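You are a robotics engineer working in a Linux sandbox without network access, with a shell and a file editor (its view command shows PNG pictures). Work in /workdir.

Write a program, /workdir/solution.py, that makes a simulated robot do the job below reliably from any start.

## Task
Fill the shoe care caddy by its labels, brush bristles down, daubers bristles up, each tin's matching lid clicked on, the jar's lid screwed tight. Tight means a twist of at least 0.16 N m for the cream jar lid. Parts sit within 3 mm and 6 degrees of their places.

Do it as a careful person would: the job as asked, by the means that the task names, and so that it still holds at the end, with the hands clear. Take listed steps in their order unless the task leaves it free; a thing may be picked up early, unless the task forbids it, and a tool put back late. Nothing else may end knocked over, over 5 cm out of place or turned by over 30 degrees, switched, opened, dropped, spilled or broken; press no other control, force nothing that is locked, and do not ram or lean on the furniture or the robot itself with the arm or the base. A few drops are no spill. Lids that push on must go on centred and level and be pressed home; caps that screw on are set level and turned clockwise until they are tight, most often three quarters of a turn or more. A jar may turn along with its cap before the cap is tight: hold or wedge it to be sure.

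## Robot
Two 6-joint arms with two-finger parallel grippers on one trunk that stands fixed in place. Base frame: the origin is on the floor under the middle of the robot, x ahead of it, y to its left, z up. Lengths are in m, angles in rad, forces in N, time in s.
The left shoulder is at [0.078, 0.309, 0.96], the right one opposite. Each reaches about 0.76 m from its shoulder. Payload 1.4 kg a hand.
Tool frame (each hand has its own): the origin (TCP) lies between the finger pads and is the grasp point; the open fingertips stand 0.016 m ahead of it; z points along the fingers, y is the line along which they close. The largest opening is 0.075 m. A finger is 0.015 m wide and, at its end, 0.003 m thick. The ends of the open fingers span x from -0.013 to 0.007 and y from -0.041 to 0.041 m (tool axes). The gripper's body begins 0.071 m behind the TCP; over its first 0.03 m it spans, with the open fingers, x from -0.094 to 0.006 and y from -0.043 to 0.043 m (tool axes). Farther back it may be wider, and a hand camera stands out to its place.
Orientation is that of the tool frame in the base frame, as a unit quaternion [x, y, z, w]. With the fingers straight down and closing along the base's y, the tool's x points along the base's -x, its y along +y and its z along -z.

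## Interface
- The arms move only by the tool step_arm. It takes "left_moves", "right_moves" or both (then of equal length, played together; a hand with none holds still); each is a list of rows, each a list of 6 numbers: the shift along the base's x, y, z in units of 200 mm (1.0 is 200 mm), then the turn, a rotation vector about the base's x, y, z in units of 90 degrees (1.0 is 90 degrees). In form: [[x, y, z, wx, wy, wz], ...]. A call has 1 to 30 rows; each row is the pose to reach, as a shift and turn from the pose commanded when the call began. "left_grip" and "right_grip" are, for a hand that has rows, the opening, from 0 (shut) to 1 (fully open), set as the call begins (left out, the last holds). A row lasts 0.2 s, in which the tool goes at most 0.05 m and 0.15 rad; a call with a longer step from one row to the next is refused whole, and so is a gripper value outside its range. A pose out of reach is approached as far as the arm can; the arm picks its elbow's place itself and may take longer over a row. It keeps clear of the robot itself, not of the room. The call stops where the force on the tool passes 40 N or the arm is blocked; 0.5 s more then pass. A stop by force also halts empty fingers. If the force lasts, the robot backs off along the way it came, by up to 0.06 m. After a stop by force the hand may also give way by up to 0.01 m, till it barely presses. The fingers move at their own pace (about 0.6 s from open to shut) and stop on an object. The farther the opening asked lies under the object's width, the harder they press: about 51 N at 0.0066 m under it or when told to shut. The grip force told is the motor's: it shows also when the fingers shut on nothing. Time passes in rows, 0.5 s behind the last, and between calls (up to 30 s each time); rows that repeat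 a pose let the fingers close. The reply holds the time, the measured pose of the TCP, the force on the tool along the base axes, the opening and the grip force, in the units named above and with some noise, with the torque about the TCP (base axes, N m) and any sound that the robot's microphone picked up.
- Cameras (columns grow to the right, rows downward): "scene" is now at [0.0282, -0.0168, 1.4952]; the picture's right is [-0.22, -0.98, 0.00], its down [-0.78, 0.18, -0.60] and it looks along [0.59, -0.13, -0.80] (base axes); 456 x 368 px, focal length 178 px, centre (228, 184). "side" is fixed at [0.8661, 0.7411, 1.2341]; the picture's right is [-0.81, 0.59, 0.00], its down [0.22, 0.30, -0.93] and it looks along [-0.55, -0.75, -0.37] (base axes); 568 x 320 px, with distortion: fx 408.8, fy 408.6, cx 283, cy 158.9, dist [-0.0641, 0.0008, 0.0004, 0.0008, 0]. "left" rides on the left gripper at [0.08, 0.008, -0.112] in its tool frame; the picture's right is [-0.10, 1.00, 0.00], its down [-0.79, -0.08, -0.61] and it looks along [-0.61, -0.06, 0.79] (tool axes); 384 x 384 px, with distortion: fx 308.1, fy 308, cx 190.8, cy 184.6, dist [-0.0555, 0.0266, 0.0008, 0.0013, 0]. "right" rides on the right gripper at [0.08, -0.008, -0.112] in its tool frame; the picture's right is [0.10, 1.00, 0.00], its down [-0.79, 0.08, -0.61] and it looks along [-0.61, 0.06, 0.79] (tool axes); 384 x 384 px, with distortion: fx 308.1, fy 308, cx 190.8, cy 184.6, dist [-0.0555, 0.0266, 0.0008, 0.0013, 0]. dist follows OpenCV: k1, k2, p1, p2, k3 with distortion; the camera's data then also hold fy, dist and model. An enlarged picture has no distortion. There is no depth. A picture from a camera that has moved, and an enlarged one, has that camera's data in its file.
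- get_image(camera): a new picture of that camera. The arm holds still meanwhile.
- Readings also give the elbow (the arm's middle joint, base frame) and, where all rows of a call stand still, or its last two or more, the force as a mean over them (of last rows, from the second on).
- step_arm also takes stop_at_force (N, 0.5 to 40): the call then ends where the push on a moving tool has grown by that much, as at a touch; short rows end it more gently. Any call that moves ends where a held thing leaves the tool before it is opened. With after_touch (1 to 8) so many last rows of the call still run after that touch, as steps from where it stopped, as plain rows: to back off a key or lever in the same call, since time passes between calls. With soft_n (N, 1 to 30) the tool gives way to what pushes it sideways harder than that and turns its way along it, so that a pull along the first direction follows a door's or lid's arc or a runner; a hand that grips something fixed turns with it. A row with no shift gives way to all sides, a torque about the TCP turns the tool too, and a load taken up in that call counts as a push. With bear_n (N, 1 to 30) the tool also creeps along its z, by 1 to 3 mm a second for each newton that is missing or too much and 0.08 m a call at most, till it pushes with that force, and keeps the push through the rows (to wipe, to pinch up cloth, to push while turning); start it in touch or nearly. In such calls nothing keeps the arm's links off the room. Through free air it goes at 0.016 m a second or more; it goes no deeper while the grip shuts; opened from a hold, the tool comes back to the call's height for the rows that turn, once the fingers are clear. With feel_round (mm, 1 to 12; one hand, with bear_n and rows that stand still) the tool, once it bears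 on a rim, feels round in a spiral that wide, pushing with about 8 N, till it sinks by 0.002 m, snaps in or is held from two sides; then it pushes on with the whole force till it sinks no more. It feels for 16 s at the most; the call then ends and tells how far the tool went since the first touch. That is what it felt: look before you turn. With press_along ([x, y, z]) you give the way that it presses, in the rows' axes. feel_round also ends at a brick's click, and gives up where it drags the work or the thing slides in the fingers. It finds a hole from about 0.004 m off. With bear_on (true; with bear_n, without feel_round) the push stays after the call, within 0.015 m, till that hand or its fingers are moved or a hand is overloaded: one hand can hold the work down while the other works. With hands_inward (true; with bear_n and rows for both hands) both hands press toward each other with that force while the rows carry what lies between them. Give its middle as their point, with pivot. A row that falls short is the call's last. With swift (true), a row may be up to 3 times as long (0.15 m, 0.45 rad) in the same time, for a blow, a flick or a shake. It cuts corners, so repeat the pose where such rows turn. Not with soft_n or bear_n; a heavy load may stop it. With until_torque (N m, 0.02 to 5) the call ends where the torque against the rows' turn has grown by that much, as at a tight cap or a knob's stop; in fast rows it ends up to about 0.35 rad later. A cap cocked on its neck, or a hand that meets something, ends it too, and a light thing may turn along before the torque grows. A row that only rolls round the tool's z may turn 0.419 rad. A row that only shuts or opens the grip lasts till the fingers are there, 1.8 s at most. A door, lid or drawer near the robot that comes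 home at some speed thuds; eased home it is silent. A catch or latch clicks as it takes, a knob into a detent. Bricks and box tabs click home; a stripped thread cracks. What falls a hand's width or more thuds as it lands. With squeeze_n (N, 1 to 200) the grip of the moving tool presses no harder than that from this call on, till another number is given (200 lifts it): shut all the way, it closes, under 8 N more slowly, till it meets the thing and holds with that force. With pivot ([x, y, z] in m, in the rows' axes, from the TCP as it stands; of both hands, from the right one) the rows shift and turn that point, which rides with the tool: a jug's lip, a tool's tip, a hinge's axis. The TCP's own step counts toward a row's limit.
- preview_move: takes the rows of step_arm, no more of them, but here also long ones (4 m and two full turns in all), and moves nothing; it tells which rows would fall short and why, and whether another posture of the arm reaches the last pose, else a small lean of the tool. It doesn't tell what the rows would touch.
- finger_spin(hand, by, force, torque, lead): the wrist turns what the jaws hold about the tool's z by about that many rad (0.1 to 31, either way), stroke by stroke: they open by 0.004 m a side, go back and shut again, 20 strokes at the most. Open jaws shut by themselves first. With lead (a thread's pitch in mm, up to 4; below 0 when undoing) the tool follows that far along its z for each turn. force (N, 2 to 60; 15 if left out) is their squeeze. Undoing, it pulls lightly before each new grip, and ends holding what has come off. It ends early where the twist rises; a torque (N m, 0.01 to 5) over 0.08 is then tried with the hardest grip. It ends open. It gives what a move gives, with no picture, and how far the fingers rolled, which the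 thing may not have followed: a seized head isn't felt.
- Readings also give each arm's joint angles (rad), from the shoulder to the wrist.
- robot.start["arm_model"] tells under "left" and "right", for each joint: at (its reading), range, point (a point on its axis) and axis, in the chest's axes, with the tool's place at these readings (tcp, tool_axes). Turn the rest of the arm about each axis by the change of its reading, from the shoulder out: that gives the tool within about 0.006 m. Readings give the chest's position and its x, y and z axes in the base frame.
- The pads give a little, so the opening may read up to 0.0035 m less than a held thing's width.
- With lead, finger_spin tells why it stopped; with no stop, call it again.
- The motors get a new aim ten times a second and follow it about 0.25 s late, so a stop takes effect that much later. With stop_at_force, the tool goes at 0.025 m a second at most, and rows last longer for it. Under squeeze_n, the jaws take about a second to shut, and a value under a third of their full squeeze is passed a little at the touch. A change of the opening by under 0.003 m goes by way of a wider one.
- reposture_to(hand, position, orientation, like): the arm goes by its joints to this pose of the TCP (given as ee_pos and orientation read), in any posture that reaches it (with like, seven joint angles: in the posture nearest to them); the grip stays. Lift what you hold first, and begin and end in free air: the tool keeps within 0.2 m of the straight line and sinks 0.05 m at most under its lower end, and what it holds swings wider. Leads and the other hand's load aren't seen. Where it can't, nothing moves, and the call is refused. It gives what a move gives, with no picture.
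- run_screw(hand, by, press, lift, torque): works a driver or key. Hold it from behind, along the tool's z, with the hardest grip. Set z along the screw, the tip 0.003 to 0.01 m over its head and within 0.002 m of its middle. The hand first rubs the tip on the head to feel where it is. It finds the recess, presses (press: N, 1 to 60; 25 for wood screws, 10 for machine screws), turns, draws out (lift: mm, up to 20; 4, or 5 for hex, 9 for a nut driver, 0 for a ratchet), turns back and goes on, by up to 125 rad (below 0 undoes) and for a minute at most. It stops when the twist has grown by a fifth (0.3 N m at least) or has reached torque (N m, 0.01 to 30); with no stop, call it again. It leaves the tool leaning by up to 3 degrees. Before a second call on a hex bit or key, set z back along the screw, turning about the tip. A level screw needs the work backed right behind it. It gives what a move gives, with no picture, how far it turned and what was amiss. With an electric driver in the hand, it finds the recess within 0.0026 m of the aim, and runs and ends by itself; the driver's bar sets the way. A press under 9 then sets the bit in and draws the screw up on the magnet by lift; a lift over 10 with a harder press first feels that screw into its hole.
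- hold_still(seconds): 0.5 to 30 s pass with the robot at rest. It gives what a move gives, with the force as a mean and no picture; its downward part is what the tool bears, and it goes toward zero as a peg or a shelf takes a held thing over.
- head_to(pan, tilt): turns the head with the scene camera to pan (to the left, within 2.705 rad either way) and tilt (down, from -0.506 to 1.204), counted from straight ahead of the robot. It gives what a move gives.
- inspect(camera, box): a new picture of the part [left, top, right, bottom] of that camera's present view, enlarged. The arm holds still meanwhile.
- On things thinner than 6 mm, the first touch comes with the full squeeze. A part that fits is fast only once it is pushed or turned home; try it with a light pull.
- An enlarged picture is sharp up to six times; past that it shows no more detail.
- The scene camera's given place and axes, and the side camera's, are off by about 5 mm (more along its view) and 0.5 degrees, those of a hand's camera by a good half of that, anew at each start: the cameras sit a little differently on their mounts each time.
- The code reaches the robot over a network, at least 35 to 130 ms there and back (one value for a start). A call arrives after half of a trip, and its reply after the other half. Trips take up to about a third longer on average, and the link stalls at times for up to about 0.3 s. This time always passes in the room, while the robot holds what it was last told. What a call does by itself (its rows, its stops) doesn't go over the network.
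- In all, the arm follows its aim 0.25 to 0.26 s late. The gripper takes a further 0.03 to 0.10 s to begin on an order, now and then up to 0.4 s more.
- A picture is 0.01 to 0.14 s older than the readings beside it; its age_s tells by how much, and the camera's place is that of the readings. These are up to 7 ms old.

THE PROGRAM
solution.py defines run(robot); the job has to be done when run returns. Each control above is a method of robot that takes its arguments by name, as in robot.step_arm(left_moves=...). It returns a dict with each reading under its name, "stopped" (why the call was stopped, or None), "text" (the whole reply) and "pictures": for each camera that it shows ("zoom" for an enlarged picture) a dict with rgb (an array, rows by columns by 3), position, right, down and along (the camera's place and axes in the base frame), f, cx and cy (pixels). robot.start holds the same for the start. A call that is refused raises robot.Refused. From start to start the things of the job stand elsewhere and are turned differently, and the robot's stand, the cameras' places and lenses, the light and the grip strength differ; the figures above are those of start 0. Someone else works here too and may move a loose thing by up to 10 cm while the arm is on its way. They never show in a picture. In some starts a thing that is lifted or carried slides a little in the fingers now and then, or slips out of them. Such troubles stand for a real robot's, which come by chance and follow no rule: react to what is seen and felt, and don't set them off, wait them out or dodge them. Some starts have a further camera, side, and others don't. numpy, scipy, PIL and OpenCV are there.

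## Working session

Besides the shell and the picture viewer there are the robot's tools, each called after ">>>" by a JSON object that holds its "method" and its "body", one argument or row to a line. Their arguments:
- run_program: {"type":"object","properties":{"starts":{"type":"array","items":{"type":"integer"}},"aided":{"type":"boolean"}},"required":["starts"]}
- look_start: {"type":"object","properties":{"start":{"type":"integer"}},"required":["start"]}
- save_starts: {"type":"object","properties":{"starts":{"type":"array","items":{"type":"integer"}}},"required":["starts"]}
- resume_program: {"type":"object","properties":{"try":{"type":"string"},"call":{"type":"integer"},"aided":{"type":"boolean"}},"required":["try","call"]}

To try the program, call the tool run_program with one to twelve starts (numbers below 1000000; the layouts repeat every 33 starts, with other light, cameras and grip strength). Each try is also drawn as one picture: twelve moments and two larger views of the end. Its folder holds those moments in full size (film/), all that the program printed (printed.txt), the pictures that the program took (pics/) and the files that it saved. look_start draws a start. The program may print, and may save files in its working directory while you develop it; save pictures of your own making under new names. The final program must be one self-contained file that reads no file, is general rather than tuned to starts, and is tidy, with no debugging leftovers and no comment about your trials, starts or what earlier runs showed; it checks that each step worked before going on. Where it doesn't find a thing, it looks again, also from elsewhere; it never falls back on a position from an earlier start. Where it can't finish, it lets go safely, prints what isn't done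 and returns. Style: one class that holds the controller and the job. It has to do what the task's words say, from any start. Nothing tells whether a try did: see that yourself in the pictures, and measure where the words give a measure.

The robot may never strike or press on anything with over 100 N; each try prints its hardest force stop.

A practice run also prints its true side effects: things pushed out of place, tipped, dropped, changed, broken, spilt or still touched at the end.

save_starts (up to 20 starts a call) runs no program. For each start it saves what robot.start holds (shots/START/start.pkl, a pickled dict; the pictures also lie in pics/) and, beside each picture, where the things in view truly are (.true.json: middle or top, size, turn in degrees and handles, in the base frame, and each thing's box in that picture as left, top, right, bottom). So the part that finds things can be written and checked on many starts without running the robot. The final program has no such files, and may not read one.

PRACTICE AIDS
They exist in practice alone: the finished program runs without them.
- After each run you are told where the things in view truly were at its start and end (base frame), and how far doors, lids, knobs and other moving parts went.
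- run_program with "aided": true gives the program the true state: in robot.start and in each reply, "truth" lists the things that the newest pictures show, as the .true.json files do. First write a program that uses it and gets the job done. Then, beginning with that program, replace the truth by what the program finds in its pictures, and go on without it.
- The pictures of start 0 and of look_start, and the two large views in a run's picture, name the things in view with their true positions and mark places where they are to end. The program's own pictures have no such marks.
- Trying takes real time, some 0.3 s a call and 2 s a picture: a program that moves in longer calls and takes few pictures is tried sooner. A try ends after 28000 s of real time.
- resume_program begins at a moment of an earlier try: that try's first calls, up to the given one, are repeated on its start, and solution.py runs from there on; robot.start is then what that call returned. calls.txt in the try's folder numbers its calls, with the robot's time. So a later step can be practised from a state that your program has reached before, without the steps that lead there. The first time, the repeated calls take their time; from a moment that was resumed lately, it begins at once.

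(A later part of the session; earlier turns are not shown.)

```bash
cd /workdir; cat src/c_aaa.py src/c_vision.py
```

```text
class CaddyJob:
    """The robot's controller and the job that it does."""

    def __init__(self, robot):
        self.robot = robot
        self.random = np.random.default_rng(0)
        self.parts = all_parts()
        self.arms = [self.new_arm('left', 1), self.new_arm('right', -1)]
        self.base = np.eye(4)
        self.scene = None
        self.reply = robot.start

    def solids(self, *without):
        """Shape and pose of each part whose place is known."""
        return [(p.shape, p.pose) for p in self.parts if p.pose is not None and not any(p is w for w in without)]

    # ------------------------------------------------------------ pictures

    @staticmethod
    def view_of(picture, camera):
        """A picture with the pose of its camera."""
        return Record(image=picture['rgb'].astype(np.float32), camera=camera, f=picture['f'],
                      centre=np.array([picture['cx'], picture['cy']]) - 0.5, gain=np.ones(3), hand=None)

    @staticmethod
    def project(view, points):
        p = (points - view.camera[:3, 3]) @ view.camera[:3, :3]
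        return p[..., :2] / np.maximum(p[..., 2:], 1e-3) * view.f + view.centre

    @staticmethod
    def sample(image, pixels):
        flat = pixels.reshape(-1, 2).astype(np.float32)
        grid = np.resize(flat, (len(flat) // 512 + 1, 512, 2))
        values = cv2.remap(image, grid, None, cv2.INTER_LINEAR, borderMode=cv2.BORDER_REPLICATE)
        return values.reshape(-1, *image.shape[2:])[:len(flat)].reshape(pixels.shape[:-1] + image.shape[2:])

    @staticmethod
    def framed(view, pixels, margin=3):
        return ((pixels > margin) & (pixels < np.array(view.image.shape[1::-1]) - 1 - margin)).all(-1)

    @staticmethod
    def likeness(colours, paints, side):
        """How well balanced colours fit the paints with these indices, on faces that are so far upright (0 to 1)."""
        def hue(c):
            c = c + 0.08 * c.sum(-1, keepdims=True) + 6
            return np.log(c[..., ::2] / c[..., 1:2])

        side = np.asarray(side, float)
        seen, wanted = hue(colours) - side[..., None] * SIDE_HUE, hue(TYPICAL[paints])
        share = np.clip((seen * wanted).sum(-1) / ((wanted ** 2).sum(-1) + 1e-6), 0.8 - 0.15 * side, 1.2)
        miss = norm(seen - share[..., None] * wanted) / (0.06 + 0.06 * side + 0.12 * norm(wanted))
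        shade = (colours.sum(-1) + 1) / TYPICAL[paints].sum(-1) / (1 - side * (1 - SIDE_SHADE))
        off = np.log(np.clip(shade, DARKEST[paints] + 1e-6, BRIGHTEST[paints]) / shade) / 0.2
        return np.where(np.asarray(paints) > 0, np.exp(-0.5 * (miss ** 2 + off ** 2)), 1.0)

    def any_likeness(self, colours, paints):
        return np.maximum(self.likeness(colours, paints, 0), self.likeness(colours, paints, 1))

    def visible(self, view, points, solids=(), fixtures=True):
        """Which points the view shows, past the gripper, the caddy and the given (shape, pose) solids."""
        pixels = self.project(view, points)
        shown = self.framed(view, pixels)
        if view.hand:
            cover = self.sample(view.hand.mask, pixels)
            outside = abs(apply(inv(view.hand.tool), points)[:, 1]) > view.hand.opening / 2 - 0.5 * MM
            shown &= (cover < 1.5) & ~((cover > 0) & outside)
        steps = np.array([1.5, 3, 5, 8, 12, 17, 23, 30, 39, 50, 63, 78, 96, 118]) * MM
        rays = points[shown, None] + unit(view.camera[:3, 3] - points[shown])[:, None] * steps[:, None]
        depth = box_distance(rays, FIXTURES) if fixtures else np.ones(rays.shape[:2])
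        for shape, T in solids:
            depth = np.minimum(depth, shape_distance(shape, T, rays))
        shown[shown] = depth.min(1, initial=1.0) > -0.25 * MM
        return shown

    def edge_candidates(self, view, edges, axes, spread, reach):
        """The steps in colour across each expected edge, and how a motion about the axes shifts that edge."""
        pixels = self.project(view, edges.points)
        along = unit(self.project(view, edges.points + 1e-4 * edges.tangents) - pixels)
        across = along[:, ::-1] * [1, -1]
        across *= np.sign(((self.project(view, edges.points + 1e-4 * edges.outward) - pixels) * across)
                          .sum(1))[:, None]
        nudges = axes @ pose(*np.split(spread.T * 0.01, 2, 1)) @ inv(axes)
        jacobian = ((self.project(view, apply(nudges, edges.points)) - pixels) * across).sum(-1).T * 100
        width = np.clip(reach * np.median(norm(jacobian)), 3.5, 90)
        pitch = 0.5 if width < 12 else 1.0
        offsets = np.arange(-round(width / pitch) - 8, round(width / pitch) + 9) * pitch
        line = pixels[:, None] + offsets[:, None] * across[:, None]
        profile = sum(self.sample(view.image, line + k * along[:, None]) for k in (-1, 0, 1)) * view.gain / 3
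        n = round(1 / pitch)
        step = np.roll(profile, -n, 1) - np.roll(profile, n, 1)
        size = norm(step)
        before, after = np.roll(size, 1, 1), np.roll(size, -1, 1)
        peak = (size >= before) & (size > after) & (size > 7) & (abs(offsets) <= width) & self.framed(view, line)
        contrast = size / (norm(profile) + 60)
        strength = np.where(peak, contrast / (contrast + 0.12), 0)
        row = np.arange(len(pixels))[:, None]
        best = np.argsort(-strength, 1)[:, :10]
        place = offsets + 0.5 * pitch * (after - before) / np.maximum(2 * size - before - after, 1e-6)

        inner, outer = edges.paints[:, :1], edges.paints[:, 1:]
        agrees = (unit(step[row, best]) * unit(TYPICAL[outer] - TYPICAL[inner])).sum(-1)
        fits_in = self.any_likeness(profile[row, np.maximum(best - 3 * n, 0)], inner)
        beyond = profile[row, np.minimum(best + 3 * n, len(offsets) - 1)]
        fits_out = np.where(outer > 0, self.any_likeness(beyond, outer), 1 - self.any_likeness(beyond, inner))
        polarity = np.where(outer > 0, np.clip(agrees * 2, 0, 1), 1.0)
        polarity = np.where(inner == PAINTS.index('pocket'), np.maximum(polarity, 0.5), polarity)
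        strength = strength[row, best] * (0.25 + 0.75 * fits_in) * (0.5 + 0.5 * fits_out) * polarity
        return Record(jacobian=jacobian, places=place[row, best], strength=strength, width=np.full(len(pixels), width))

    def align(self, views, edges_in, axes, spread):
        """Finds the small motion about the axes that lays expected edges on those in the pictures.

        edges_in(view, motion) gives the visible edges after a motion; spread is a root of the motion's
        covariance. The result holds the motion, its six numbers, their covariance and the share of edges met.
        """
        x = np.zeros(6)
        fit = Record(motion=np.eye(4), step=x, covariance=spread @ spread.T, support=0.0, count=0)
        for reach, tries in ((2.5, 48), (0.8, 16), (0.0, 1), (0.0, 1)):
            seen = [(view, edges_in(view, fit.motion)) for view in views]
            seen = [self.edge_candidates(view, edges, axes, spread, reach)
                    for view, edges in seen if len(edges.points)]
            if not seen:
                break
            found = joined(seen)
            J, n = found.jacobian, len(found.width)
            worth = min(1.0, 40 / n)
            steps = self.random.normal(size=(tries, 6)) * reach / 2.2 * (np.arange(tries) > 0)[:, None]
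            widest = max(found.width.max() / 6, 1.0)
            for scale in np.geomspace(widest, max(widest / 3, 0.6), 7):
                miss = found.places - (steps @ J.T)[..., None]
                pull = found.strength * np.exp(-0.5 * (miss / scale) ** 2)
                total = pull.sum(-1)
                weight = pull / (total[..., None] + 0.15) * worth / (0.6 * scale) ** 2
                information = (J.T * weight.sum(-1)[:, None]) @ J
                push = (weight * miss).sum(-1) @ J - (x + steps)
                steps += np.linalg.solve(information + np.eye(6), push[..., None])[..., 0]
            best = np.argmax(worth * np.log1p(total / 0.15).sum(1) - 0.5 * ((x + steps) ** 2).sum(1))
            x = x + steps[best]
            fit = Record(motion=axes @ pose(*np.split(spread @ x, 2)) @ inv(axes), step=spread @ x,
                         covariance=spread @ np.linalg.solve(information[best] + np.eye(6), spread.T),
                         support=float(np.mean(total[best] / (total[best] + 0.15))), count=n)
        return fit

    def fit_shape(self, views, shape, T, sigma, axes=None, others=(), fixtures=True):
        """Refines the pose of a solid; sigma (mm, degrees) is about the axes, or else about its middle."""
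        def edges_in(view, motion):
            edges = outline(shape, motion @ T, view.camera[:3, 3])
            return picked(edges, self.visible(view, edges.points, [(shape, motion @ T), *others], fixtures))

        if axes is None:
            axes = pose(middle(shape, T))
        spread = np.diag(np.array(sigma) * np.repeat([MM, DEG], 3))
        if shape.round:
            own = axes[:3, :3].T @ T[:3, 2]
            spread[3:] -= np.outer(own, own) @ spread[3:]
        fit = self.align(views, edges_in, axes, spread)
        fit.pose = fit.motion @ T
        return fit

    def colour_fit(self, view, shape, T, others=()):
        """How well the solid's paints show where expected, less how far they spill past its outline."""
        eye = view.camera[:3, 3]
        solids = [(shape, T), *others]
        points = apply(T, shape.skin.points)
        normals = shape.skin.normals @ T[:3, :3].T
        facing = (normals * unit(eye - points)).sum(1)
        shown = (facing > 0.15) & self.visible(view, points, solids)
        edges = outline(shape, T, eye)
        edges = picked(edges, (edges.paints[:, 1] == 0) & self.visible(view, edges.points, solids))
        if shown.sum() < 12 or len(edges.points) < 6:
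            return 0.0
        paints = shape.skin.paints[shown]
        fits = self.likeness(self.sample(view.image, self.project(view, points[shown])) * view.gain, paints,
                             np.clip(1.2 - 1.4 * normals[shown, 2], 0, 1))
        weight = facing[shown] / np.sqrt(np.bincount(paints, facing[shown])[paints])
        beyond = self.sample(view.image, self.project(view, edges.points + 4 * MM * unit(edges.outward)))
        spill = self.likeness(beyond * view.gain, edges.paints[:, 0], 0)
        return float(np.average(fits, weights=weight) - 0.4 * spill.mean())

    def print_fit(self, view, T, others=()):
        """How well the block's print shows on its top, and on no other face."""
        score = 0.0
        for index, face in enumerate(T @ BLOCK_FACES):
            line, blank = (apply(face, np.array([(x, y, 0) for x in range(-12, 13) for y in ys]) * MM)
                           for ys in ((-2, -1, 0, 1, 2), (-7.5, 7.5)))
            if (face[:3, 2] @ unit(view.camera[:3, 3] - face[:3, 3]) > 0.2
                    and self.visible(view, np.vstack([line, blank]), others).mean() > 0.9):
                dark, light = (self.sample(view.image, self.project(view, p)).mean() for p in (line, blank))
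                ink = np.clip((0.96 - dark / light) / 0.1, 0, 1)
                score += ink - 0.6 if index == 0 else -ink
        return score

    def balance(self, view, gain):
        """Scales the view's colours so that the board has its own; keeps the given gain if it is out of sight."""
        grid = np.mgrid[BOARD[0] + 0.01:BOARD[1]:0.012, BOARD[2] + 0.01:BOARD[3]:0.012, :1].reshape(3, -1).T
        grid = grid[(ground_height(grid) < MM) & self.visible(view, grid)]
        red, green, blue = colours = self.sample(view.image, self.project(view, grid)).T
        board = (green > red) & (green < 1.35 * red) & (green > 1.08 * blue) & (green < 1.7 * blue) & (green > 60)
        view.gain = TYPICAL[PAINTS.index('board')] / np.median(colours[:, board], 1) if board.sum() > 12 else gain

    def label_contrast(self, view, motions):
        """How much brighter than their surroundings the labels look after each motion of the caddy."""
        light = np.log(cv2.GaussianBlur(view.image[..., 2], (0, 0), 1.5) + 15)
        labels = picked(LABELS, slice(None, None, 3))
        inside, outside = (self.project(view, apply(motions, labels.points + step * MM * labels.outward))
                           for step in (-3.5, 4.5))
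        contrast = np.clip(self.sample(light, inside) - self.sample(light, outside), -0.5, 0.7)
        shown = self.framed(view, inside) & self.framed(view, outside)
        return (contrast * shown).sum(-1)

    def fit_landmarks(self, view, axes, spread, guess=np.eye(4)):
        """The motion from where the view expects the caddy and the board to where it shows them."""
        def edges_in(seen_from, motion):
            edges = carried(motion @ guess, marks)
            return picked(edges, self.framed(seen_from, self.project(seen_from, edges.points)))

        from_guess = Record(**{**vars(view), 'camera': inv(guess) @ view.camera})
        marks = picked(LANDMARKS, self.visible(from_guess, LANDMARKS.points, self.solids()))
        fit = self.align([view], edges_in, axes, spread)
        fit.motion = fit.motion @ guess
        return fit
```

```bash
cd /workdir; cat src/d_survey.py src/f_plan.py
```

```text
    # ------------------------------------------------------------ finding things

    def zoom(self, camera, lens, pixels, most=6.0):
        """An enlarged picture of the camera that just takes in these pixels of its plain view."""
        size = np.array(lens['rgb'].shape[1::-1], float)
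        low, high = pixels.min(0), pixels.max(0)
        half = size / 2 * np.clip(((high - low) / size).max(), 1 / most, 1)
        centre = np.clip((low + high) / 2, half, size - half)
        box = np.r_[centre - half, centre + half].round().astype(int).tolist()
        return self.call('inspect', camera=camera, box=box)['pictures']['zoom']

    def scene_view(self, points, tiles=1):
        """One view of these points through the head camera, joined from enlarged pictures side by side."""
        pixels = self.project(self.view_of(self.scene.lens, self.scene.camera), points)
        (left, top), (right, bottom) = pixels.min(0), pixels.max(0)
        cuts = np.linspace(left, right, tiles + 1)
        parts = [self.view_of(self.zoom('scene', self.scene.lens, np.array([(a - 2, top), (b + 2, bottom)])),
                              self.scene.camera) for a, b in zip(cuts, cuts[1:])]
        view = parts[0]
        if tiles > 1:
            size = np.array(view.image.shape[1::-1])
            low = np.min([-p.centre * view.f / p.f for p in parts], 0)
            high = np.max([(size - 1 - p.centre) * view.f / p.f for p in parts], 0)
            grid = np.stack(np.meshgrid(np.arange(low[0], high[0]), np.arange(low[1], high[1])), -1)
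            spots = [grid * p.f / view.f + p.centre for p in parts]
            inside = [np.minimum(s, size - 1 - s).min(-1) for s in spots]
            image = np.choose(np.argmax(inside, 0)[..., None], [self.sample(p.image, s) for p, s in zip(parts, spots)])
            view = Record(**{**vars(view), 'image': image, 'centre': -low})
        self.balance(view, self.scene.gain)
        self.scene.gain = view.gain
        return view

    def find_caddy(self):
        """Finds the caddy by its labels and makes its frame that of the job."""
        for pan in (0.0, -0.5, 0.5):
            self.call('head_to', pan=pan, tilt=1.0)
            lens = self.call('get_image', camera='scene')['pictures']['scene']
            camera = frame(lens['position'], lens['right'], lens['down'], lens['along'])
            self.scene = Record(lens=lens, camera=camera, gain=np.ones(3))
            view = self.scene_view(apply(spin(Z, pan), np.array(rectangle(0.2, 0.7, -0.42, 0.3, BOARD_HEIGHT))))
            places = apply(spin(Z, pan), np.mgrid[0.28:0.66:0.005, -0.32:0.22:0.005, :1].reshape(3, -1).T)
            guesses = []
            for yaw in np.arange(-24, 25, 4) * DEG:
                tries = pose(places + BOARD_HEIGHT * Z, (pan + yaw) * Z)
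                contrast = self.label_contrast(view, tries)
                guesses.append((contrast.max(), tries[contrast.argmax()]))
            caddy = max(guesses, key=lambda guess: guess[0])[1]
            view.camera = inv(caddy) @ camera
            self.balance(view, view.gain)
            fit = self.fit_landmarks(view, np.eye(4), np.diag([4 * MM, 4 * MM, 12 * MM, 0.4 * DEG, 0.4 * DEG, 2 * DEG]))
            if fit.support > 0.35:
                caddy = caddy @ fit.motion
                self.scene.camera = inv(caddy) @ camera
                self.base = inv(pose(caddy[:3, 3], np.arctan2(caddy[1, 0], caddy[0, 0]) * Z))
                return True
        return False

    def overview(self):
        """A sharp view of the whole work area through the head camera."""
        corners = np.array(rectangle(*WORK_AREA[:5]) + rectangle(*WORK_AREA[:4], WORK_AREA[5]))
        view = self.scene_view(corners, tiles=3)
        fit = self.fit_landmarks(view, np.eye(4), np.diag([1.5 * MM, 1.5 * MM, 5 * MM] + [0.3 * DEG] * 3))
        if fit.support > 0.3:
            view.camera = self.scene.camera = inv(fit.motion) @ view.camera
        return view

    def paint_maps(self, view):
        colours = cv2.GaussianBlur(view.image, (0, 0), 0.8) * view.gain
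        wanted = np.unique(np.concatenate([p.shape.paints for p in self.parts]))
        return {paint: self.likeness(colours, paint, 0.3).astype(np.float32) for paint in wanted}

    def guesses(self, view, maps, shape, turns, places, count):
        """The likeliest few poses, by colour alone, of a solid that rests at one of the places."""
        found = []
        for turn in turns:
            origins = places + Z * (ground_height(places) - apply(turn, shape.hull)[:, 2].min())[:, None]
            scores = np.zeros(len(origins))
            for group in np.array_split(np.argsort(origins[:, 1]), 4):
                eye = view.camera[:3, 3] - origins[group].mean(0)
                skin = picked(shape.skin, slice(None, None, 3))
                points = apply(turn, skin.points)
                shown = ((skin.normals @ turn[:3, :3].T * unit(eye - points)).sum(1) > 0.25)
                edges = picked(outline(shape, turn, eye), slice(None, None, 3))
                edges = picked(edges, edges.paints[:, 1] == 0)
                for spots, paints, weight in (
                        (points[shown], skin.paints[shown], 1.0),
                        (edges.points + 7 * MM * unit(edges.outward), edges.paints[:, 0], -0.5)):
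                    for paint in np.unique(paints):
                        pixels = self.project(view, origins[group, None] + spots[paints == paint])
                        hits = self.sample(maps[paint], pixels) * self.framed(view, pixels)
                        scores[group] += weight * hits.sum(1) / len(paints)
            for _ in range(count):
                best = scores.argmax()
                found.append((scores[best], pose(origins[best]) @ turn))
                scores[norm(origins - origins[best]) < 0.025] = -1
        chosen = []
        for score, T in sorted(found, key=lambda guess: -guess[0]):
            if score > 0.12 and all(norm(middle(shape, T) - middle(shape, other)) > 0.025 for other in chosen):
                chosen.append(T)
        return chosen[:count]

    def judged(self, view, part, T, sigma, others=()):
        """A refined pose of the part, with a merit from its edges and its colours."""
        fit = self.fit_shape([view], part.shape, T, sigma, others=others)
        fit.part = part
        fit.merit = fit.support + self.colour_fit(view, part.shape, fit.pose, others) if fit.count > 12 else 0.0
        if part.kind == 'block':
            fit.merit += 0.3 * self.print_fit(view, fit.pose, others)
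        return fit

    def at_rest(self, view, part, T, spread, others):
        """Fits of the part in each way that it may rest within some millimetres of this pose."""
        sight = middle(part.shape, T) - view.camera[:3, 3]
        options = []
        for rise in np.array([0, -4, 4, -8, 8, -12, 12]) * MM:
            guess = pose(sight * rise / sight[2]) @ T
            options += [(abs(middle(part.shape, rest)[2] - middle(part.shape, guess)[2]), rest)
                        for rest in restings(part.shape, guess)]
        starts, fits = [], []
        for miss, start in sorted(options, key=lambda option: option[0]):
            if starts and (miss > 4 * MM or any(norm(gap(start, other) * (0, 0, 30, 1, 1, 0)) < 0.2 for other in starts)):
                continue
            starts.append(start)
            near = self.fit_shape([view], part.shape, start, (spread, spread, 1, 1.5, 1.5, 2 * spread), others=others)
            start = min(restings(part.shape, near.pose), key=lambda rest: norm(gap(rest, near.pose)))
            loose = 1.0 if norm(gap(start, levelled(part.shape, start))) > 2 * DEG else 0.25
            fits.append(self.judged(view, part, start, (1, 1, 1.2 * loose, 2.5 * loose, 2.5 * loose, 2), others))
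        return fits

    def located(self, view, part, T, spread, others=()):
        """The best fit of a loose part near this pose: at rest, or in any attitude if that is clearly better."""
        fits = [self.judged(view, part, T, (spread, spread, spread, 5, 5, 2 * spread), others)]
        fits[0].merit -= 0.1
        fits += self.at_rest(view, part, T, spread, others)
        best = max(fits, key=lambda fit: fit.merit)
        for turn in BLOCK_LOOKALIKES[1:] if part.kind == 'block' else ():
            for fit in self.at_rest(view, part, best.pose @ turn, 1.5, others):
                fit.merit -= 0.03
                fits.append(fit)
        return max(fits, key=lambda fit: fit.merit)

    def sightings(self, view, maps, part, others):
        """Poses at which the view may show the part, each with its merit."""
        shape = part.shape
        places = np.mgrid[WORK_AREA[0]:WORK_AREA[1]:0.006, WORK_AREA[2]:WORK_AREA[3]:0.006, :1].reshape(3, -1).T
        places = places[box_distance(places, KEEP_OUT) > 0.005]
        main = max(set(shape.skin.paints), key=lambda paint: np.sum(
            (shape.skin.paints == paint) * (1 + shape.skin.normals[:, 2]) ** 2))
        reach = int(0.016 * view.f / (view.camera[2, 3] + 0.1)) + 1
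        near = cv2.dilate(cv2.blur(maps[main], (5, 5)), np.ones((reach, reach)))
        pixels = self.project(view, places + (ground_height(places) + shape.height / 2)[:, None] * Z)
        places = places[self.framed(view, pixels) & (self.sample(near, pixels) > 0.3)]
        fixed = [pose((x * MM, y * MM, 0)) for x, y in STANDS if part.kind == 'dauber']
        fixed += [self.seat_of(part)] if part.on is None or part.on.pose is not None else []
        found = [self.judged(view, part, T, (1.2, 1.2, 0.5, 1, 1, 2), others) for T in fixed]
        for oddness, turns, count in zip((0.0, 0.1, 0.2), resting_turns(shape), (3, 2, 1)):
            for T in self.guesses(view, maps, shape, turns, places, count) if len(places) > 4 else ():
                fit = self.located(view, part, T, 3.5, others)
                fit.merit -= oddness + 0.2 * (ground_height(middle(shape, T)) > MM)
                found.append(fit)
        return found

    def find_parts(self, view, wanted):
        """Gives each wanted part the best pose that the view offers and no likelier part claims."""
        maps = self.paint_maps(view)
        for part in wanted:
            part.pose = None
        for enough in (1.15, 0.8):
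            found = [fit for part in wanted if part.pose is None
                     for fit in self.sightings(view, maps, part, self.solids())]
            for fit in sorted(found, key=lambda fit: -fit.merit):
                part = fit.part
                skin = apply(fit.pose, part.shape.skin.points)
                if part.pose is None and fit.merit > enough and all(
                        np.mean(shape_distance(shape, T, skin) < -MM) < 0.04 for shape, T in self.solids(part.on)):
                    part.pose = fit.pose
    # ------------------------------------------------------------ planning

    def clearance(self, arm, q, opening, without=(), load=None):
        """The least room round the arm at each row of motor angles; load is (shape, pose in the tool)."""
        _, elbow, wrist, _, tool = self.links_at(arm, q)
        spread = np.broadcast_to(opening, len(q))[:, None, None] / 2 * Y
        fingers = FINGER_BALLS[:, :3] + spread
        groups = [(tool, fingers, FINGER_BALLS), (tool, fingers * (1, -1, 1), FINGER_BALLS),
                  (tool, BODY_BALLS[:, :3], BODY_BALLS), (wrist, WRIST_BALLS[:, :3], WRIST_BALLS),
                  (elbow, FOREARM_BALLS[:, :3], FOREARM_BALLS)]
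        if load:
            skin = apply(load[1], load[0].hull[::len(load[0].hull) // 60 + 1])
            groups.append((tool, skin, np.zeros((len(skin), 4))))
        centres = np.concatenate([apply(T, points) for T, points, _ in groups], 1)
        radii = np.concatenate([balls[:, 3] for _, _, balls in groups])
        low, high = (centres - radii[:, None]).min(1) - 0.02, (centres + radii[:, None]).max(1) + 0.02
        room = np.minimum((box_distance(apply(inv(self.base), centres), TRUNK) - radii).min(1), 0.02)
        for box in np.vstack([GROUND, KEEP_OUT]):
            near = (room > -0.004) & (low < box[1::2]).all(1) & (high > box[::2]).all(1)
            room[near] = np.minimum(room[near], (box_distance(centres[near], [box]) - radii).min(1))
        for shape, T in self.solids(*without):
            hull = apply(T, shape.hull)
            near = (room > -0.004) & (low < hull.max(0)).all(1) & (high > hull.min(0)).all(1)
            room[near] = np.minimum(room[near], (shape_distance(shape, T, centres[near]) - radii).min(1))
        return room

    @staticmethod
    def backed(tool, shape, T):
        """Tool poses drawn back from a grasp, within the fingers' plane, till the tips clear the solid."""
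        closing = tool[..., :3, 1]
        way = unit(Z - closing[..., 2:] * closing - tool[..., :3, 2])
        top = (apply(T, shape.hull[::3]) * way[..., None, :]).sum(-1).max(-1)
        nip = (apply(tool, NIP[None])[..., 0, :] * way).sum(-1)
        return pose(way * np.clip(top - nip + 0.016, 0.035, 0.06)[..., None]) @ tool

    def grasp_costs(self, arm, part, poses, gape, lift):
        """What each grasp costs at each station, given as a row of equal poses; and the best pose for it."""
        tools = poses[:, :, None] @ part.grasps.tools
        costs = np.full(tools.shape[:3], np.inf)
        index = np.nonzero((tools[..., 2, 2] < 0.1) & (abs(tools[..., 2, 1]) < 0.45))
        q = self.motors_for(arm, tools[index])
        index, q = tuple(i[joint_room(q) > 0] for i in index), q[joint_room(q) > 0]
        opening = np.minimum(part.grasps.widths[index[2]] + gape, FULL_OPENING)
        room, spare = np.full(len(q), 0.02), joint_room(q)
        for stage in (tools[index], self.backed(tools[index], part.shape, poses[index[:2]]), raised(tools[index], lift)):
            alive = np.nonzero((room > 0) & (spare > 0))[0]
            there = self.motors_for(arm, stage[alive])
            spare[alive] = np.minimum(spare[alive], joint_room(there))
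            reached = joint_room(there) > 0
            alive = alive[reached]
            room[alive] = np.minimum(room[alive], self.clearance(arm, there[reached], opening[alive], (part, part.on)))
        tool = tools[index]
        cost = (0.5 * (1 + tool[:, 2, 2]) + 3 * abs(tool[:, 2, 1]) + 0.04 * q[:, 5] ** 2
                + 0.3 * (q[:, 4] - np.pi / 2) ** 2 + 6 * np.maximum(q[:, 0] - 0.9, 0)
                + 0.8 * np.exp(-np.maximum(room, 0) / 0.0015) + 0.8 * np.exp(-np.maximum(spare, 0) / 0.07))
        costs[index] = np.where((room > 0) & (spare > 0), cost, np.inf)
        return costs.min(1), costs.argmin(1)

    def seat_of(self, part):
        """Where the part belongs: in its slot, or on the part that it closes."""
        return part.seat if part.on is None else part.on.pose @ pose((part.on.shape.height - part.depth) * Z)

    def rest_stations(self, part, upright_only):
        """Free places on the board where the part can be put down for a new grasp."""
        shape = part.shape
        if part.kind == 'dauber':
            poses = np.array([pose((x * MM, y * MM, 0)) for x, y in STANDS])
        else:
            spots = [(-127, y) for y in range(-240, 241, 60)] + [(-60, 270), (-60, -230), (-100, 320), (-100, -310)]
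            upright, lying, _ = resting_turns(shape)
            turns = upright[::2] if upright_only else np.concatenate([upright[::2], lying[::2]])
            poses = (pose(np.pad(spots, ((0, 0), (0, 1))) * MM)[:, None] @ turns).reshape(-1, 4, 4)
            poses = raised(poses, -apply(poses, shape.hull)[..., 2].min(1))
        hull = apply(poses, shape.hull)
        free = np.ones(len(poses), bool) if part.kind == 'dauber' else box_distance(hull, FIXTURES).min(1) > 3 * MM
        for other, T in self.solids(part):
            free &= shape_distance(other, T, hull).min(1) > 0.012
        return poses[free]

    def plan(self, part):
        """The first move of the cheapest way to bring the part home: arm, grasp, and poses to take and leave it."""
        same = symmetries(part.shape)
        lift = 0.03 if part.kind == 'dauber' else 0.015
        starts, seats = (part.pose @ same)[None], (self.seat_of(part) @ same)[None]
        takes = [self.grasp_costs(arm, part, starts, 0.018, lift) for arm in self.arms]
        homes = [self.grasp_costs(arm, part, seats, 0.010, part.depth + 0.016) for arm in self.arms]
        take = np.array([cost[0] for cost, _ in takes]) + part.grasps.costs
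        home = np.array([cost[0] for cost, _ in homes])
        a, g = np.unravel_index(np.argmin(take + home), take.shape)
        best = Record(cost=take[a, g] + home[a, g], arm=self.arms[a], grasp=g, start=starts[0, takes[a][1][0, g]],
                      goal=seats[0, homes[a][1][0, g]], home=True)
        upright = slope(part.pose) < 45 * DEG
        for upright_only in (True, False):
            if best.cost < (2.2 if upright_only else np.inf) or not np.isfinite(take).any():
                break
            stations = self.rest_stations(part, upright_only)[:, None] @ same
            if not len(stations):
                continue
            drops, tipping = stations, np.zeros(1)
            if not upright and part.kind != 'dauber':
                tipping = np.array([0, -12, 12]) * DEG
            again = np.array([self.grasp_costs(arm, part, stations, 0.018, lift)[0] for arm in self.arms])
            again += part.grasps.costs
            drop, choice = np.full(again.shape, np.inf), np.zeros(again.shape + (4, 4))
            for tip in tipping:
                if tip:
                    drops = stations @ spin(Y, tip)
                    drops = raised(drops, -apply(drops, part.shape.hull)[..., 2].min(-1))
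                for a, arm in enumerate(self.arms):
                    cost, k = self.grasp_costs(arm, part, drops, 0.014, lift)
                    better = cost + 3 * abs(tip) < drop[a]
                    drop[a][better] = cost[better] + 3 * abs(tip)
                    choice[a][better] = drops[np.arange(len(drops))[:, None], k][better]
            onward = home
            for _ in range(3):
                via = drop + (again + onward[:, None]).min((0, 2))[:, None] + 1.0
                onward = np.minimum(home, via.min(1))
            a, s, g = np.unravel_index(np.argmin(take[:, None] + via), via.shape)
            if take[a, g] + via[a, s, g] < best.cost:
                best = Record(cost=take[a, g] + via[a, s, g], arm=self.arms[a], grasp=g,
                              start=starts[0, takes[a][1][0, g]], goal=choice[a, s, g], home=False)
        return best if np.isfinite(best.cost) else None

    def lifted(self, arm, q, height):
        """Motor angles with the tool at least this high, drawn in or out as far as the arm's reach asks."""
        tool = self.tool_at(arm, q)
        rise = height - tool[2, 3]
        if rise < 0.004:
            return q
        outward = unit((tool[:3, 3] - (self.base @ arm.stand)[:3, 3]) * (1, 1, 0))
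        shifts = rise * (Z + np.array([0, -0.25, 0.25, -0.5, 0.5, -1, 1])[:, None] * outward)
        options = self.motors_for(arm, pose(shifts) @ tool)
        options = options[joint_room(options) > 0]
        return options[0] if len(options) else np.clip(q - [0, rise / 0.4, 0, 0, 0, 0], JOINT_LOW, JOINT_HIGH)

    def route(self, arm, goal, opening, without=()):
        """A clear path of motor angles to the goal, as low as may be; None if there is none."""
        load = (arm.held.shape, arm.hold) if arm.held else None
        without = (*without, arm.held)
        ways = [[arm.q, goal]]
        for height in (0.06, 0.085, 0.11, 0.14, 0.17, 0.21):
            ways.append([arm.q, self.lifted(arm, arm.q, height), self.lifted(arm, goal, height), goal])
        for way in ways[3:] * 10:
            via = np.clip((way[1] + way[2]) / 2 + self.random.normal(size=6) * 0.25, JOINT_LOW, JOINT_HIGH)
            ways.append([*way[:2], via, *way[2:]])
        best = (-0.003, None)
        for way in ways:
            legs = [np.linspace(a, b, int(max(abs(b - a) / [0.05, 0.05, 0.06, 0.08, 0.08, 0.11])) + 2)[1:]
                    for a, b in zip(way, way[1:]) if a is not b]
            path = np.vstack([arm.q, *legs])
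            fine = np.insert(path, np.arange(1, len(path)), (path[1:] + path[:-1]) / 2, axis=0)
            room = self.clearance(arm, fine, opening, without, load)
            gone = np.r_[0, np.cumsum(norm(np.diff(self.tool_at(arm, fine)[:, :3, 3], axis=0)))]
            needed = np.minimum(0.014, np.minimum(room[0] + 0.2 * gone, room[-1] + 0.2 * (gone[-1] - gone)) - MM)
            spare = (room - needed).min()
            if spare > best[0]:
                best = (spare, legs)
            if spare >= 0:
                break
        return best[1]

    def travel(self, arm, goal, opening=None, without=()):
        """Moves the arm to motor angles by a clear route, after parking the other one."""
        for other in self.arms:
            if other is not arm and norm(other.q - self.parked(other)) > 0.15:
                self.follow(other, self.parked(other))
        return self.follow(arm, goal, opening, without)

    def follow(self, arm, goal, opening=None, without=()):
        if not joint_room(goal) > -0.03:
            return False
        legs = self.route(arm, goal, max(opening or 0, arm.opening), without)
        if legs is None:
            return False
        options = {} if opening is None else {f'{arm.name}_grip': min(opening / FULL_OPENING, 1.0)}
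        if len(legs) > 1 and not self.glide(arm, np.vstack([[*leg, leg[-1]] for leg in legs[:-1]]), rest=0, **options):
            return False
        return self.glide(arm, np.linspace(arm.q, goal, len(legs[-1]) + 1)[1:], rest=2, **options)
```

```bash
cd /workdir; cat src/e_arm.py src/g_job.py
```

```text
    # ------------------------------------------------------------ the arms

    def new_arm(self, name, side):
        start = self.robot.start
        stand = pose((0.06, 0.3 * side, 0.96))
        lens = start['pictures'][name]
        right, along = np.array([-0.0975 * side, 0.9952, 0]), np.array([-0.609, -0.0597 * side, 0.791])
        q = np.delete(start[f'{name}_joint angles'], 2)
        return Record(name=name, side=side, stand=stand, q=q, aim=stand @ links(side, q)[-1],
                      lead=np.tile(FRICTION_LEAD, (2, 1)), kick=np.tile(KICK_THRESHOLD, (2, 1)), sag=SAG.copy(),
                      slack=np.zeros(6),
                      error=ERROR_MEAN.copy(), covariance=np.diag(ERROR_SPREAD ** 2), seen_at=q,
                      lens=lens, mount=frame((0.08, 0.0078 * side, -0.1116), right, np.cross(along, right), along),
                      gain=np.ones(3), opening=start[f'{name}_grip_width'], force=np.zeros(3), moment=np.zeros(3),
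                      held=None, hold=None, taken=None)

    def call(self, control, **arguments):
        """Uses one of the robot's controls and takes in the readings that come back."""
        self.reply = reply = getattr(self.robot, control)(**arguments)
        for arm in self.arms:
            if f'{arm.name}_ee_pos' in reply:
                q = self.read_motors(arm, reply)
                arm.slack = self.slack_at(arm, q)
                arm.q, arm.opening = q, reply[f'{arm.name}_grip_width']
                arm.force, arm.moment = (np.array(reply[f'{arm.name}_{key}']) for key in ('wrist_force', 'moment'))
        return reply

    @staticmethod
    def read_motors(arm, reply):
        """Motor angles, refined beyond their rounding by the finer reading of the tool's pose."""
        q = np.delete(reply[f'{arm.name}_joint angles'], 2)
        read = pose(reply[f'{arm.name}_ee_pos'], Rotation.from_quat(reply[f'{arm.name}_orientation']).as_rotvec())
        rounding = np.repeat([0.1 * MM, 0.11 * DEG], 3)
        miss = gap(arm.stand @ links(arm.side, q)[-1], read) / rounding
        J = jacobian(arm.side, q, np.eye(4)).T / rounding
        return q + np.linalg.solve(J @ J.T + np.eye(6) / (0.1 * DEG) ** 2, J @ miss)

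    @staticmethod
    def slack_at(arm, q):
        """On which side of its play each gear will lie once the motor has gone to q."""
        return np.clip(arm.slack - (q - arm.q) / PLAY, -1, 1)

    def links_at(self, arm, q, error=None):
        """Where the arm's links truly are at motor angles q."""
        e = arm.error if error is None else error
        angles = q + e[..., :6] + e[..., 6:12] * (q - JOINT_MIDDLE) + e[..., 12:18] * self.slack_at(arm, q)
        stand = self.base @ arm.stand @ pose(e[..., 18:21], e[..., 21:24])
        chain = [stand @ link for link in links(arm.side, angles)]
        chain[-1] = moved(chain[-1], e[..., 24:] * self.nearness(arm, q)[..., None])
        return chain

    @staticmethod
    def nearness(arm, q):
        return np.exp(-norm(q - arm.seen_at) / 0.4)

    def tool_at(self, arm, q=None):
        return self.links_at(arm, arm.q if q is None else q)[-1]

    def motors_for(self, arm, tool):
        """Motor angles that truly bring the tool to these poses; NaN where out of reach."""
        e = arm.error
        stand = inv(self.base @ arm.stand @ pose(e[18:21], e[21:24]))
        rest = np.zeros(6)
        for _ in range(2):
            angles = joints(arm.side, stand @ moved(tool, -rest))
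            q = (angles - e[:6] + e[6:12] * JOINT_MIDDLE) / (1 + e[6:12])
            way = q - (arm.q + e[12:18] * arm.slack)
            q = np.where(abs(way) < 0.02 * DEG, arm.q, q + e[12:18] * np.sign(way))
            rest = e[24:] * np.nan_to_num(self.nearness(arm, q))[..., None]
        return q

    def run_rows(self, aims, **options):
        """Leads each arm's motors through its list of aims, in rows that the robot accepts."""
        count = max(len(q) for _, q in aims)
        poses = []
        for arm, q in aims:
            q = np.clip(np.array(q) - arm.sag, JOINT_LOW - 0.035, JOINT_HIGH + 0.035)
            poses.append([arm.aim, *arm.stand @ links(arm.side, q[np.minimum(np.arange(count), len(q) - 1)])[-1]])
        poses = np.array(poses)
        steps = gap(poses[:, :-1], poses[:, 1:])
        cuts = np.maximum(norm(steps[..., :3]) / 0.046, norm(steps[..., 3:]) / 0.14).max(0).astype(int) + 1
        poses = [np.array([moved(T[k], step[k] * (i + 1) / n) for k, n in enumerate(cuts) for i in range(n)])
                 for T, step in zip(poses, steps)]
        for first in range(0, cuts.sum(), 30):
            rows = {}
            for (arm, _), T in zip(aims, poses):
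                chunk = T[first:first + 30]
                rows[f'{arm.name}_moves'] = (gap(arm.aim, chunk) / np.repeat([0.2, np.pi / 2], 3)).tolist()
                arm.aim = chunk[-1]
            reply = self.call('step_arm', **rows, **options)
            if reply['stopped'] or any('out of reach' in key for key in reply):
                for arm, _ in aims:
                    self.reset_aim(arm)
                return False
        return True

    def reset_aim(self, arm):
        """Commands the pose at which the arm stands, after a call that has left its aim elsewhere."""
        for away in (0.0, 0.005, 0.015, 0.03):
            arm.aim = pose((away, 0, away)) @ arm.stand @ links(arm.side, arm.q)[-1]
            try:
                self.call('reposture_to', hand=arm.name, position=arm.aim[:3, 3].tolist(),
                          orientation=Rotation.from_matrix(arm.aim[:3, :3]).as_quat().tolist(),
                          like=np.insert(arm.q, 2, 0).tolist())
                return
            except self.robot.Refused:
                arm.aim = arm.stand @ links(arm.side, arm.q)[-1]

    def glide(self, arm, path, rest=2, free=True, **options):
        """Follows a path of motor angles, each aim ahead by the joint's friction; learns that in free moves."""
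        path, start = np.array(path), arm.q
        steps = np.diff(np.vstack([start, path]), axis=0)
        heading = np.sign(steps) * (abs(steps).sum(0) > 0.03 * DEG)
        aims = path + heading * np.where(heading > 0, arm.lead[1], arm.lead[0]) * burden(path)
        done = self.run_rows([(arm, [*aims, *[aims[-1]] * rest, path[-1]])], **options)
        if done and free and rest:
            for j in np.nonzero(abs(steps[-3:].sum(0)) > 0.4 * DEG)[0]:
                way = int(heading[-1, j] > 0)
                short = heading[-1, j] * (path[-1, j] - arm.q[j]) / burden(arm.q)[j]
                arm.lead[way, j] = np.clip(arm.lead[way, j] + 0.3 * short, 0.3 * FRICTION_LEAD[j], 2 * FRICTION_LEAD[j])
        return done

    def kick(self, arm, step):
        """Moves the motors by small steps, with a kick too brief for them to stick and slip."""
        start, way, each = arm.q, (step > 0).astype(int), np.arange(6)
        size = arm.kick[way, each] * burden(start) + abs(step) / KICK_SHARE / (1 + abs(step) / (3 * DEG))
        if not self.run_rows([(arm, [start + np.sign(step) * size, start + step])]):
            return False
        gone = arm.q - start
        short = np.clip((abs(step) - np.sign(step) * gone) / KICK_SHARE, -0.7 * DEG, 0.7 * DEG)
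        short += 0.1 * DEG * (abs(gone) < 0.04 * DEG) * (step != 0)
        arm.kick[way, each] = np.clip(arm.kick[way, each] + 0.3 * short / burden(start), 0.5 * KICK_THRESHOLD,
                                      1.6 * KICK_THRESHOLD)
        slipped = gone * (step == 0) * (abs(gone) > 0.12 * DEG)
        arm.sag = np.clip(arm.sag + 0.8 * slipped - 0.12 * np.sign(step) * short, -FRICTION_LEAD, 1.5 * FRICTION_LEAD)
        return True

    def straight(self, arm, goal, pace=0.012):
        """Motor angles along a straight line to the tool pose, as far as the arm can follow it."""
        start = self.tool_at(arm)
        step = gap(start, goal)
        count = int(max(norm(step[:3]) / pace, norm(step[3:]) / (5 * pace))) + 1
        path = self.motors_for(arm, moved(start, step * np.arange(1, count + 1)[:, None] / count))
        reached = np.logical_and.accumulate(joint_room(path) > -0.03)
        return path[reached] if reached[0] else arm.q[None]

    def settle(self, arm, goal, tolerance, hold=pose(NIP), along=Z, tries=10):
        """Brings a frame on the tool to a nearby pose in free air; tells the miss in units of the tolerance.

        The tolerance (mm, degrees) is sideways of the direction along, in height, in tilt and in yaw.
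        """
        side, height, tilt, yaw = tolerance
        weights = np.eye(6)
        weights[:2, 2] = -along[:2] / along[2]
        weights /= np.array([side * MM, side * MM, height * MM, tilt * DEG, tilt * DEG, yaw * DEG])[:, None]
        axes = np.kron(np.eye(2), self.base[:3, :3])
        free, learnt = True, (arm.kick.copy(), arm.sag.copy())
        for attempt in range(tries + 1):
            miss = weights @ gap(self.tool_at(arm) @ hold, goal)
            worst = max(norm(miss[:2]), abs(miss[2]), norm(miss[3:5]) / 1.3, abs(miss[5]))
            if worst < 1 or attempt == tries or not free:
                if worst > 2:
                    arm.kick, arm.sag = learnt
                return worst
            J = weights @ axes @ jacobian(arm.side, arm.q, hold)
            levers, chosen = norm(J.T), J * JOINT_CHOICES[:, None]
            steps = np.linalg.solve(chosen.swapaxes(1, 2) @ chosen + np.diag((0.1 * levers) ** 2 + 1e-3),
                                    (miss @ chosen)[..., None])[..., 0]
            scatter = (KICK_SCATTER * JOINT_CHOICES + 0.1 * abs(steps)) * levers
            step = steps[np.argmin(norm(miss - steps @ J.T) ** 2 + (0.3 + 0.1 * attempt) * norm(scatter) ** 2)]
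            if abs(step).max() > 1.3 * DEG:
                free = self.glide(arm, self.straight(arm, goal @ inv(hold)))
            else:
                free = self.kick(arm, step + (step != 0) * arm.error[12:18] * (np.sign(step) + arm.slack))

    def bear(self, arm, poses, force, **options):
        """Leads the held part through poses at which it is in touch, while it presses down with a force."""
        path = self.motors_for(arm, poses @ inv(arm.hold))
        push = np.array([-force * jacobian(arm.side, q, arm.hold)[2] for q in path]) / STIFFNESS
        heading = np.sign(np.diff(np.vstack([arm.q, path]), axis=0)) * (abs(path[-1] - arm.q) > 0.3 * DEG)
        aims = path + push + heading * arm.lead.mean(0) * burden(path)
        return self.run_rows([(arm, [*aims, aims[-1], aims[-1]])], **options)

    def grip(self, arm, opening, rows=3, **options):
        self.call('step_arm', **{f'{arm.name}_moves': [[0] * 6] * rows,
                                 f'{arm.name}_grip': float(np.clip(opening / FULL_OPENING, 0, 1))}, **options)

    def parked(self, arm):
        """Motor angles with the hand beside the robot, out of the head camera's view of the table."""
        return joints(arm.side, pose((0.11, 0.23 * arm.side, 0.04), 1.1 * arm.side * Z) @ FINGERS_DOWN)

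    # ------------------------------------------------------------ the hand cameras

    def gripper_mask(self, arm, view):
        """Marks the pixels that the fingers (1) and the gripper's body (2) cover."""
        seen_from_tool = Record(**{**vars(view), 'camera': arm.mount})
        finger = np.array(FINGER_OUTLINE + [(-66, 0, -70), (7, 0, -70), (7, 25, -70)]) * MM + arm.opening / 2 * Y
        body = np.array([(8, y, z) for y in (-80, 80) for z in (-54, -100)]) * MM
        mask = np.zeros(view.image.shape[:2], np.uint8)
        for value, corners in ((1, finger), (1, finger * (1, -1, 1)), (2, body)):
            pixels = np.clip(self.project(seen_from_tool, corners), -4000, 4000).round().astype(np.int32)
            cv2.fillConvexPoly(mask, cv2.convexHull(pixels), value)
        return cv2.dilate(mask, np.ones((5, 5))).astype(np.float32)

    def hand_view(self, arm, around=None):
        """A picture through the hand camera, whole or enlarged round some points."""
        plain = self.view_of(arm.lens, self.tool_at(arm) @ arm.mount)
        pixels = np.array([(0, 0), plain.image.shape[1::-1]]) if around is None else self.project(plain, around)
        picture = self.zoom(arm.name, arm.lens, pixels, most=3.0)
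        view = self.view_of(picture, self.tool_at(arm) @ arm.mount)
        view.hand = Record(mask=self.gripper_mask(arm, view), tool=self.tool_at(arm), opening=arm.opening)
        self.balance(view, arm.gain)
        arm.gain = view.gain
        return view

    def fit_mount(self, arm, views):
        """Finds the hand camera's true place on the gripper from the outlines of the fingers."""
        sides = []
        for side in (-1, 1):
            corners = (np.array(FINGER_OUTLINE) + arm.opening / MM / 2 * Y) * (1, side, 1)
            sides += [contour(corners[:3], ('black', 'any'), False, 2.5, side * X),
                      contour(corners[2:], ('black', 'any'), False, 2.5, -Y)]
            sides[-1].outward = np.cross(sides[-1].tangents, Y)
            sides[-2].outward = np.tile(side * Y, (len(sides[-2].points), 1))
        edges = joined(sides)
        views = [Record(**{**vars(view), 'camera': arm.mount}) for view in views]
        fit = self.align(views, lambda _, motion: carried(motion, edges), arm.mount,
                         np.diag([2 * MM, 2 * MM, 4 * MM] + [0.3 * DEG] * 3))
        if fit.support > 0.2:
            arm.mount = inv(fit.motion) @ arm.mount
        return fit

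    def calibrate(self, arm, view):
        """Learns the arm's errors from where its camera sees the caddy and the board."""
        fade = np.r_[np.ones(24), [self.nearness(arm, arm.q)] * 6]
        arm.error, arm.seen_at = arm.error * fade, arm.q
        arm.covariance = arm.covariance * np.outer(fade, fade) + np.diag((1 - fade ** 2) * ERROR_SPREAD ** 2)

        def linearised(error):
            tools = self.links_at(arm, arm.q, error + np.vstack([np.zeros(30), 1e-5 * np.eye(30)]))[-1]
            J = gap(tools[0], tools[1:]).T / 1e-5
            noise = np.diag(np.repeat([0.15 * MM, 0.05 * DEG], 3) ** 2)
            return tools[0], J, J @ arm.covariance @ J.T + noise

        tool, J, covariance = linearised(arm.error)
        view.camera, view.hand.tool = tool @ arm.mount, tool
        axes, spread = pose(tool[:3, 3]), np.linalg.cholesky(covariance)
        if np.trace(covariance[:3, :3]) < (7 * MM) ** 2:
            fit = self.fit_landmarks(view, axes, spread)
        else:
            tries = axes @ pose(*np.split(self.random.normal(size=(30000, 6)) @ spread.T, 2, 1)) @ inv(axes)
            near = np.diag([3 * MM, 3 * MM, 8 * MM] + [1.5 * DEG] * 3)
            fit = max((self.fit_landmarks(view, axes, near, guess)
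                       for guess in tries[np.argsort(-self.label_contrast(view, tries))[:6]]),
                      key=lambda fit: fit.support * fit.count)
        if fit.support < 0.3 or fit.count < 15:
            return fit
        seen, error = inv(fit.motion) @ tool, arm.error
        for _ in range(3):
            tool, J, covariance = linearised(error)
            gain = arm.covariance @ J.T @ np.linalg.inv(covariance)
            error = arm.error + gain @ (gap(tool, seen) + J @ (error - arm.error))
        arm.error = error
        arm.covariance = arm.covariance - gain @ (covariance - fit.covariance) @ gain.T
        view.camera, view.hand.tool = seen @ arm.mount, seen
        return fit

    # ------------------------------------------------------------ handling

    def calibrate_arm(self, arm):
        """Shows the caddy to the hand camera from a few sides to learn the arm's errors and the camera's mount."""
        stand = (self.base @ arm.stand)[:3, 3]
        heading = np.arctan2(-stand[1], -stand[0])
        views = []
        for height, pitch, roll in ((0.17, 0, 0), (0.13, -10, 45), (0.13, 10, -45), (0.10, -25, 0)):
            turn = spin(Z, heading + roll * DEG) @ spin(Y, pitch * DEG) @ FINGERS_DOWN
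            sight = turn[:3, :3] @ (0.4 * -X + Z)
            tools = np.array([pose(aim - sight * height / -sight[2]) @ turn for aim in np.linspace(
                (-0.03, 0.05 * arm.side, 0), (stand[0], stand[1], 0), 30)])
            options = self.motors_for(arm, tools)
            options = options[joint_room(options) > 0.1]
            options = options[self.clearance(arm, options, FULL_OPENING) > 0.018]
            if len(options) and self.travel(arm, options[0], FULL_OPENING):
                views.append(self.hand_view(arm))
                if len(views) == 1:
                    self.fit_mount(arm, views)
                self.calibrate(arm, views[-1])
        return len(views)

    def look(self, arm):
        """A picture through the hand camera that also refines the arm's calibration."""
        if arm.held:
            arm.held.pose = self.tool_at(arm) @ arm.hold
        view = self.hand_view(arm)
        self.calibrate(arm, view)
        return view

    def pick(self, move, part):
        """Looks at the part from close by, grasps it and lifts it; tells whether the hand holds it."""
        arm, grasp, width = move.arm, part.grasps.tools[move.grasp], part.grasps.widths[move.grasp]
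        opening = min(width + 0.018, FULL_OPENING)
        part.pose = move.start
        above = self.backed(part.pose @ grasp, part.shape, part.pose)
        if not self.travel(arm, self.motors_for(arm, above), opening):
            return False
        view = self.look(arm)
        fit = self.located(view, part, part.pose, 4, self.solids(part))
        if fit.merit < 0.5:
            return False
        part.pose = fit.pose
        tool = part.pose @ grasp
        self.settle(arm, self.backed(tool, part.shape, part.pose) @ pose(NIP), (3, 8, 4, 4))
        self.glide(arm, self.straight(arm, raised(tool, 2 * MM)))
        if self.settle(arm, tool @ pose(NIP), (1.2, 1.2, 1.5, 1.5)) > 3:
            return False
        self.grip(arm, 0, rows=6, squeeze_n=200)
        if not width - 0.016 < arm.opening < width + 0.004:
            return False
        hold = inv(self.tool_at(arm)) @ part.pose
        across = hold[:3, :3] @ grasp[:3, 1]
        if part.shape.round:
            across = Y - hold[1, 2] * hold[:3, 2]
        hold = pose(NIP, np.cross(across, Y)) @ pose(-NIP) @ hold
        arm.hold = arm.taken = pose(-middle(part.shape, hold)[1] * Y) @ hold
        arm.held = part
        self.glide(arm, self.straight(arm, raised(self.tool_at(arm), 0.03 if part.kind == 'dauber' else 0.015)), rest=1)
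        return True

    def look_at_hold(self, arm):
        """Measures how the part lies in the fingers: as it was taken, unless the picture shows that it slid."""
        part = arm.held
        view = self.look(arm)
        tool = view.hand.tool
        pitch = 0.25 if part.shape.height < 0.02 else 1.2
        fit, slid = (self.fit_shape([view], part.shape, tool @ arm.taken, sigma, tool @ pose(NIP), self.solids(part))
                     for sigma in ((1.5, 1, 1.5, 0.4, pitch, 1), (6, 1, 6, 0.6, 7, 1.5)))
        if slid.support > fit.support + 0.08:
            fit, arm.taken = slid, inv(tool) @ slid.pose
        arm.hold, part.pose = inv(tool) @ fit.pose, fit.pose
        return fit

    def turned_as_held(self, arm, goal):
        """The goal for the held part; a round part keeps its present turn."""
        if not arm.held.shape.round:
            return goal
        turn = (inv(goal) @ self.tool_at(arm) @ arm.hold)[:3, :3]
        return goal @ spin(Z, np.arctan2(turn[1, 0] - turn[0, 1], turn[0, 0] + turn[1, 1]))

    def height_over(self, arm, goal):
        return (self.tool_at(arm) @ arm.hold)[2, 3] - goal[2, 3]

    def lower(self, arm, goal, beyond):
        """Lowers the held part to a little beyond the goal; tells how far above it the part has stopped."""
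        tool = raised(self.turned_as_held(arm, goal), -beyond) @ inv(arm.hold)
        self.glide(arm, self.straight(arm, tool, 0.005), free=False)
        return self.height_over(arm, goal)

    def enter(self, arm, mouth):
        """Lines the held part up by sight over the mouth of a hole and swings it in by the shoulder alone."""
        swing = self.base[:3, :3] @ jacobian(arm.side, arm.q, arm.hold)[:3, 1]
        along = swing / swing[2]
        tolerance = (0.45, 2.8, 1.5, 20 if arm.held.shape.round else 0.025 / arm.held.shape.half[0])
        for _ in range(4):
            hover = pose(4.5 * MM * along) @ self.turned_as_held(arm, mouth)
            self.settle(arm, hover, tolerance, arm.hold, along)
            self.look_at_hold(arm)
            if self.settle(arm, hover, tolerance, arm.hold, along, tries=0) < 1.6:
                break
        self.settle(arm, hover, tolerance, arm.hold, along)
        stroke = np.eye(6)[1] * (self.height_over(arm, mouth) + 6 * MM) / -swing[2]
        self.glide(arm, arm.q + np.linspace(0, 1, 4)[1:, None] * stroke, free=False)
        return self.height_over(arm, mouth) < -1.5 * MM

    def release(self, arm, gape=0.009):
        """Takes the load off the arm, opens the fingers and draws them clear of the part."""
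        part = arm.held
        self.run_rows([(arm, [arm.q] * 2)])
        self.grip(arm, arm.opening + gape)
        part.pose, arm.held = self.tool_at(arm) @ arm.hold, None
        self.glide(arm, self.straight(arm, self.backed(self.tool_at(arm), part.shape, part.pose), 0.008))

    def put(self, move, part):
        """Carries the held part over its goal, lines it up and sets it down."""
        arm = move.arm
        depth = part.depth if move.home else 0.025 if part.kind == 'dauber' else 0.0
        if not self.travel(arm, self.motors_for(arm, raised(move.goal, depth + 0.016) @ inv(arm.hold))):
            return False
        self.look_at_hold(arm)
        if not depth:
            self.settle(arm, raised(move.goal, 0.006), (2, 3, 1.5, 3), arm.hold)
        elif not any(self.enter(arm, raised(move.goal, depth)) for _ in range(4)):
            return False
        return self.lower(arm, move.goal, 6 * MM) < max(depth / 2, 3 * MM)
```

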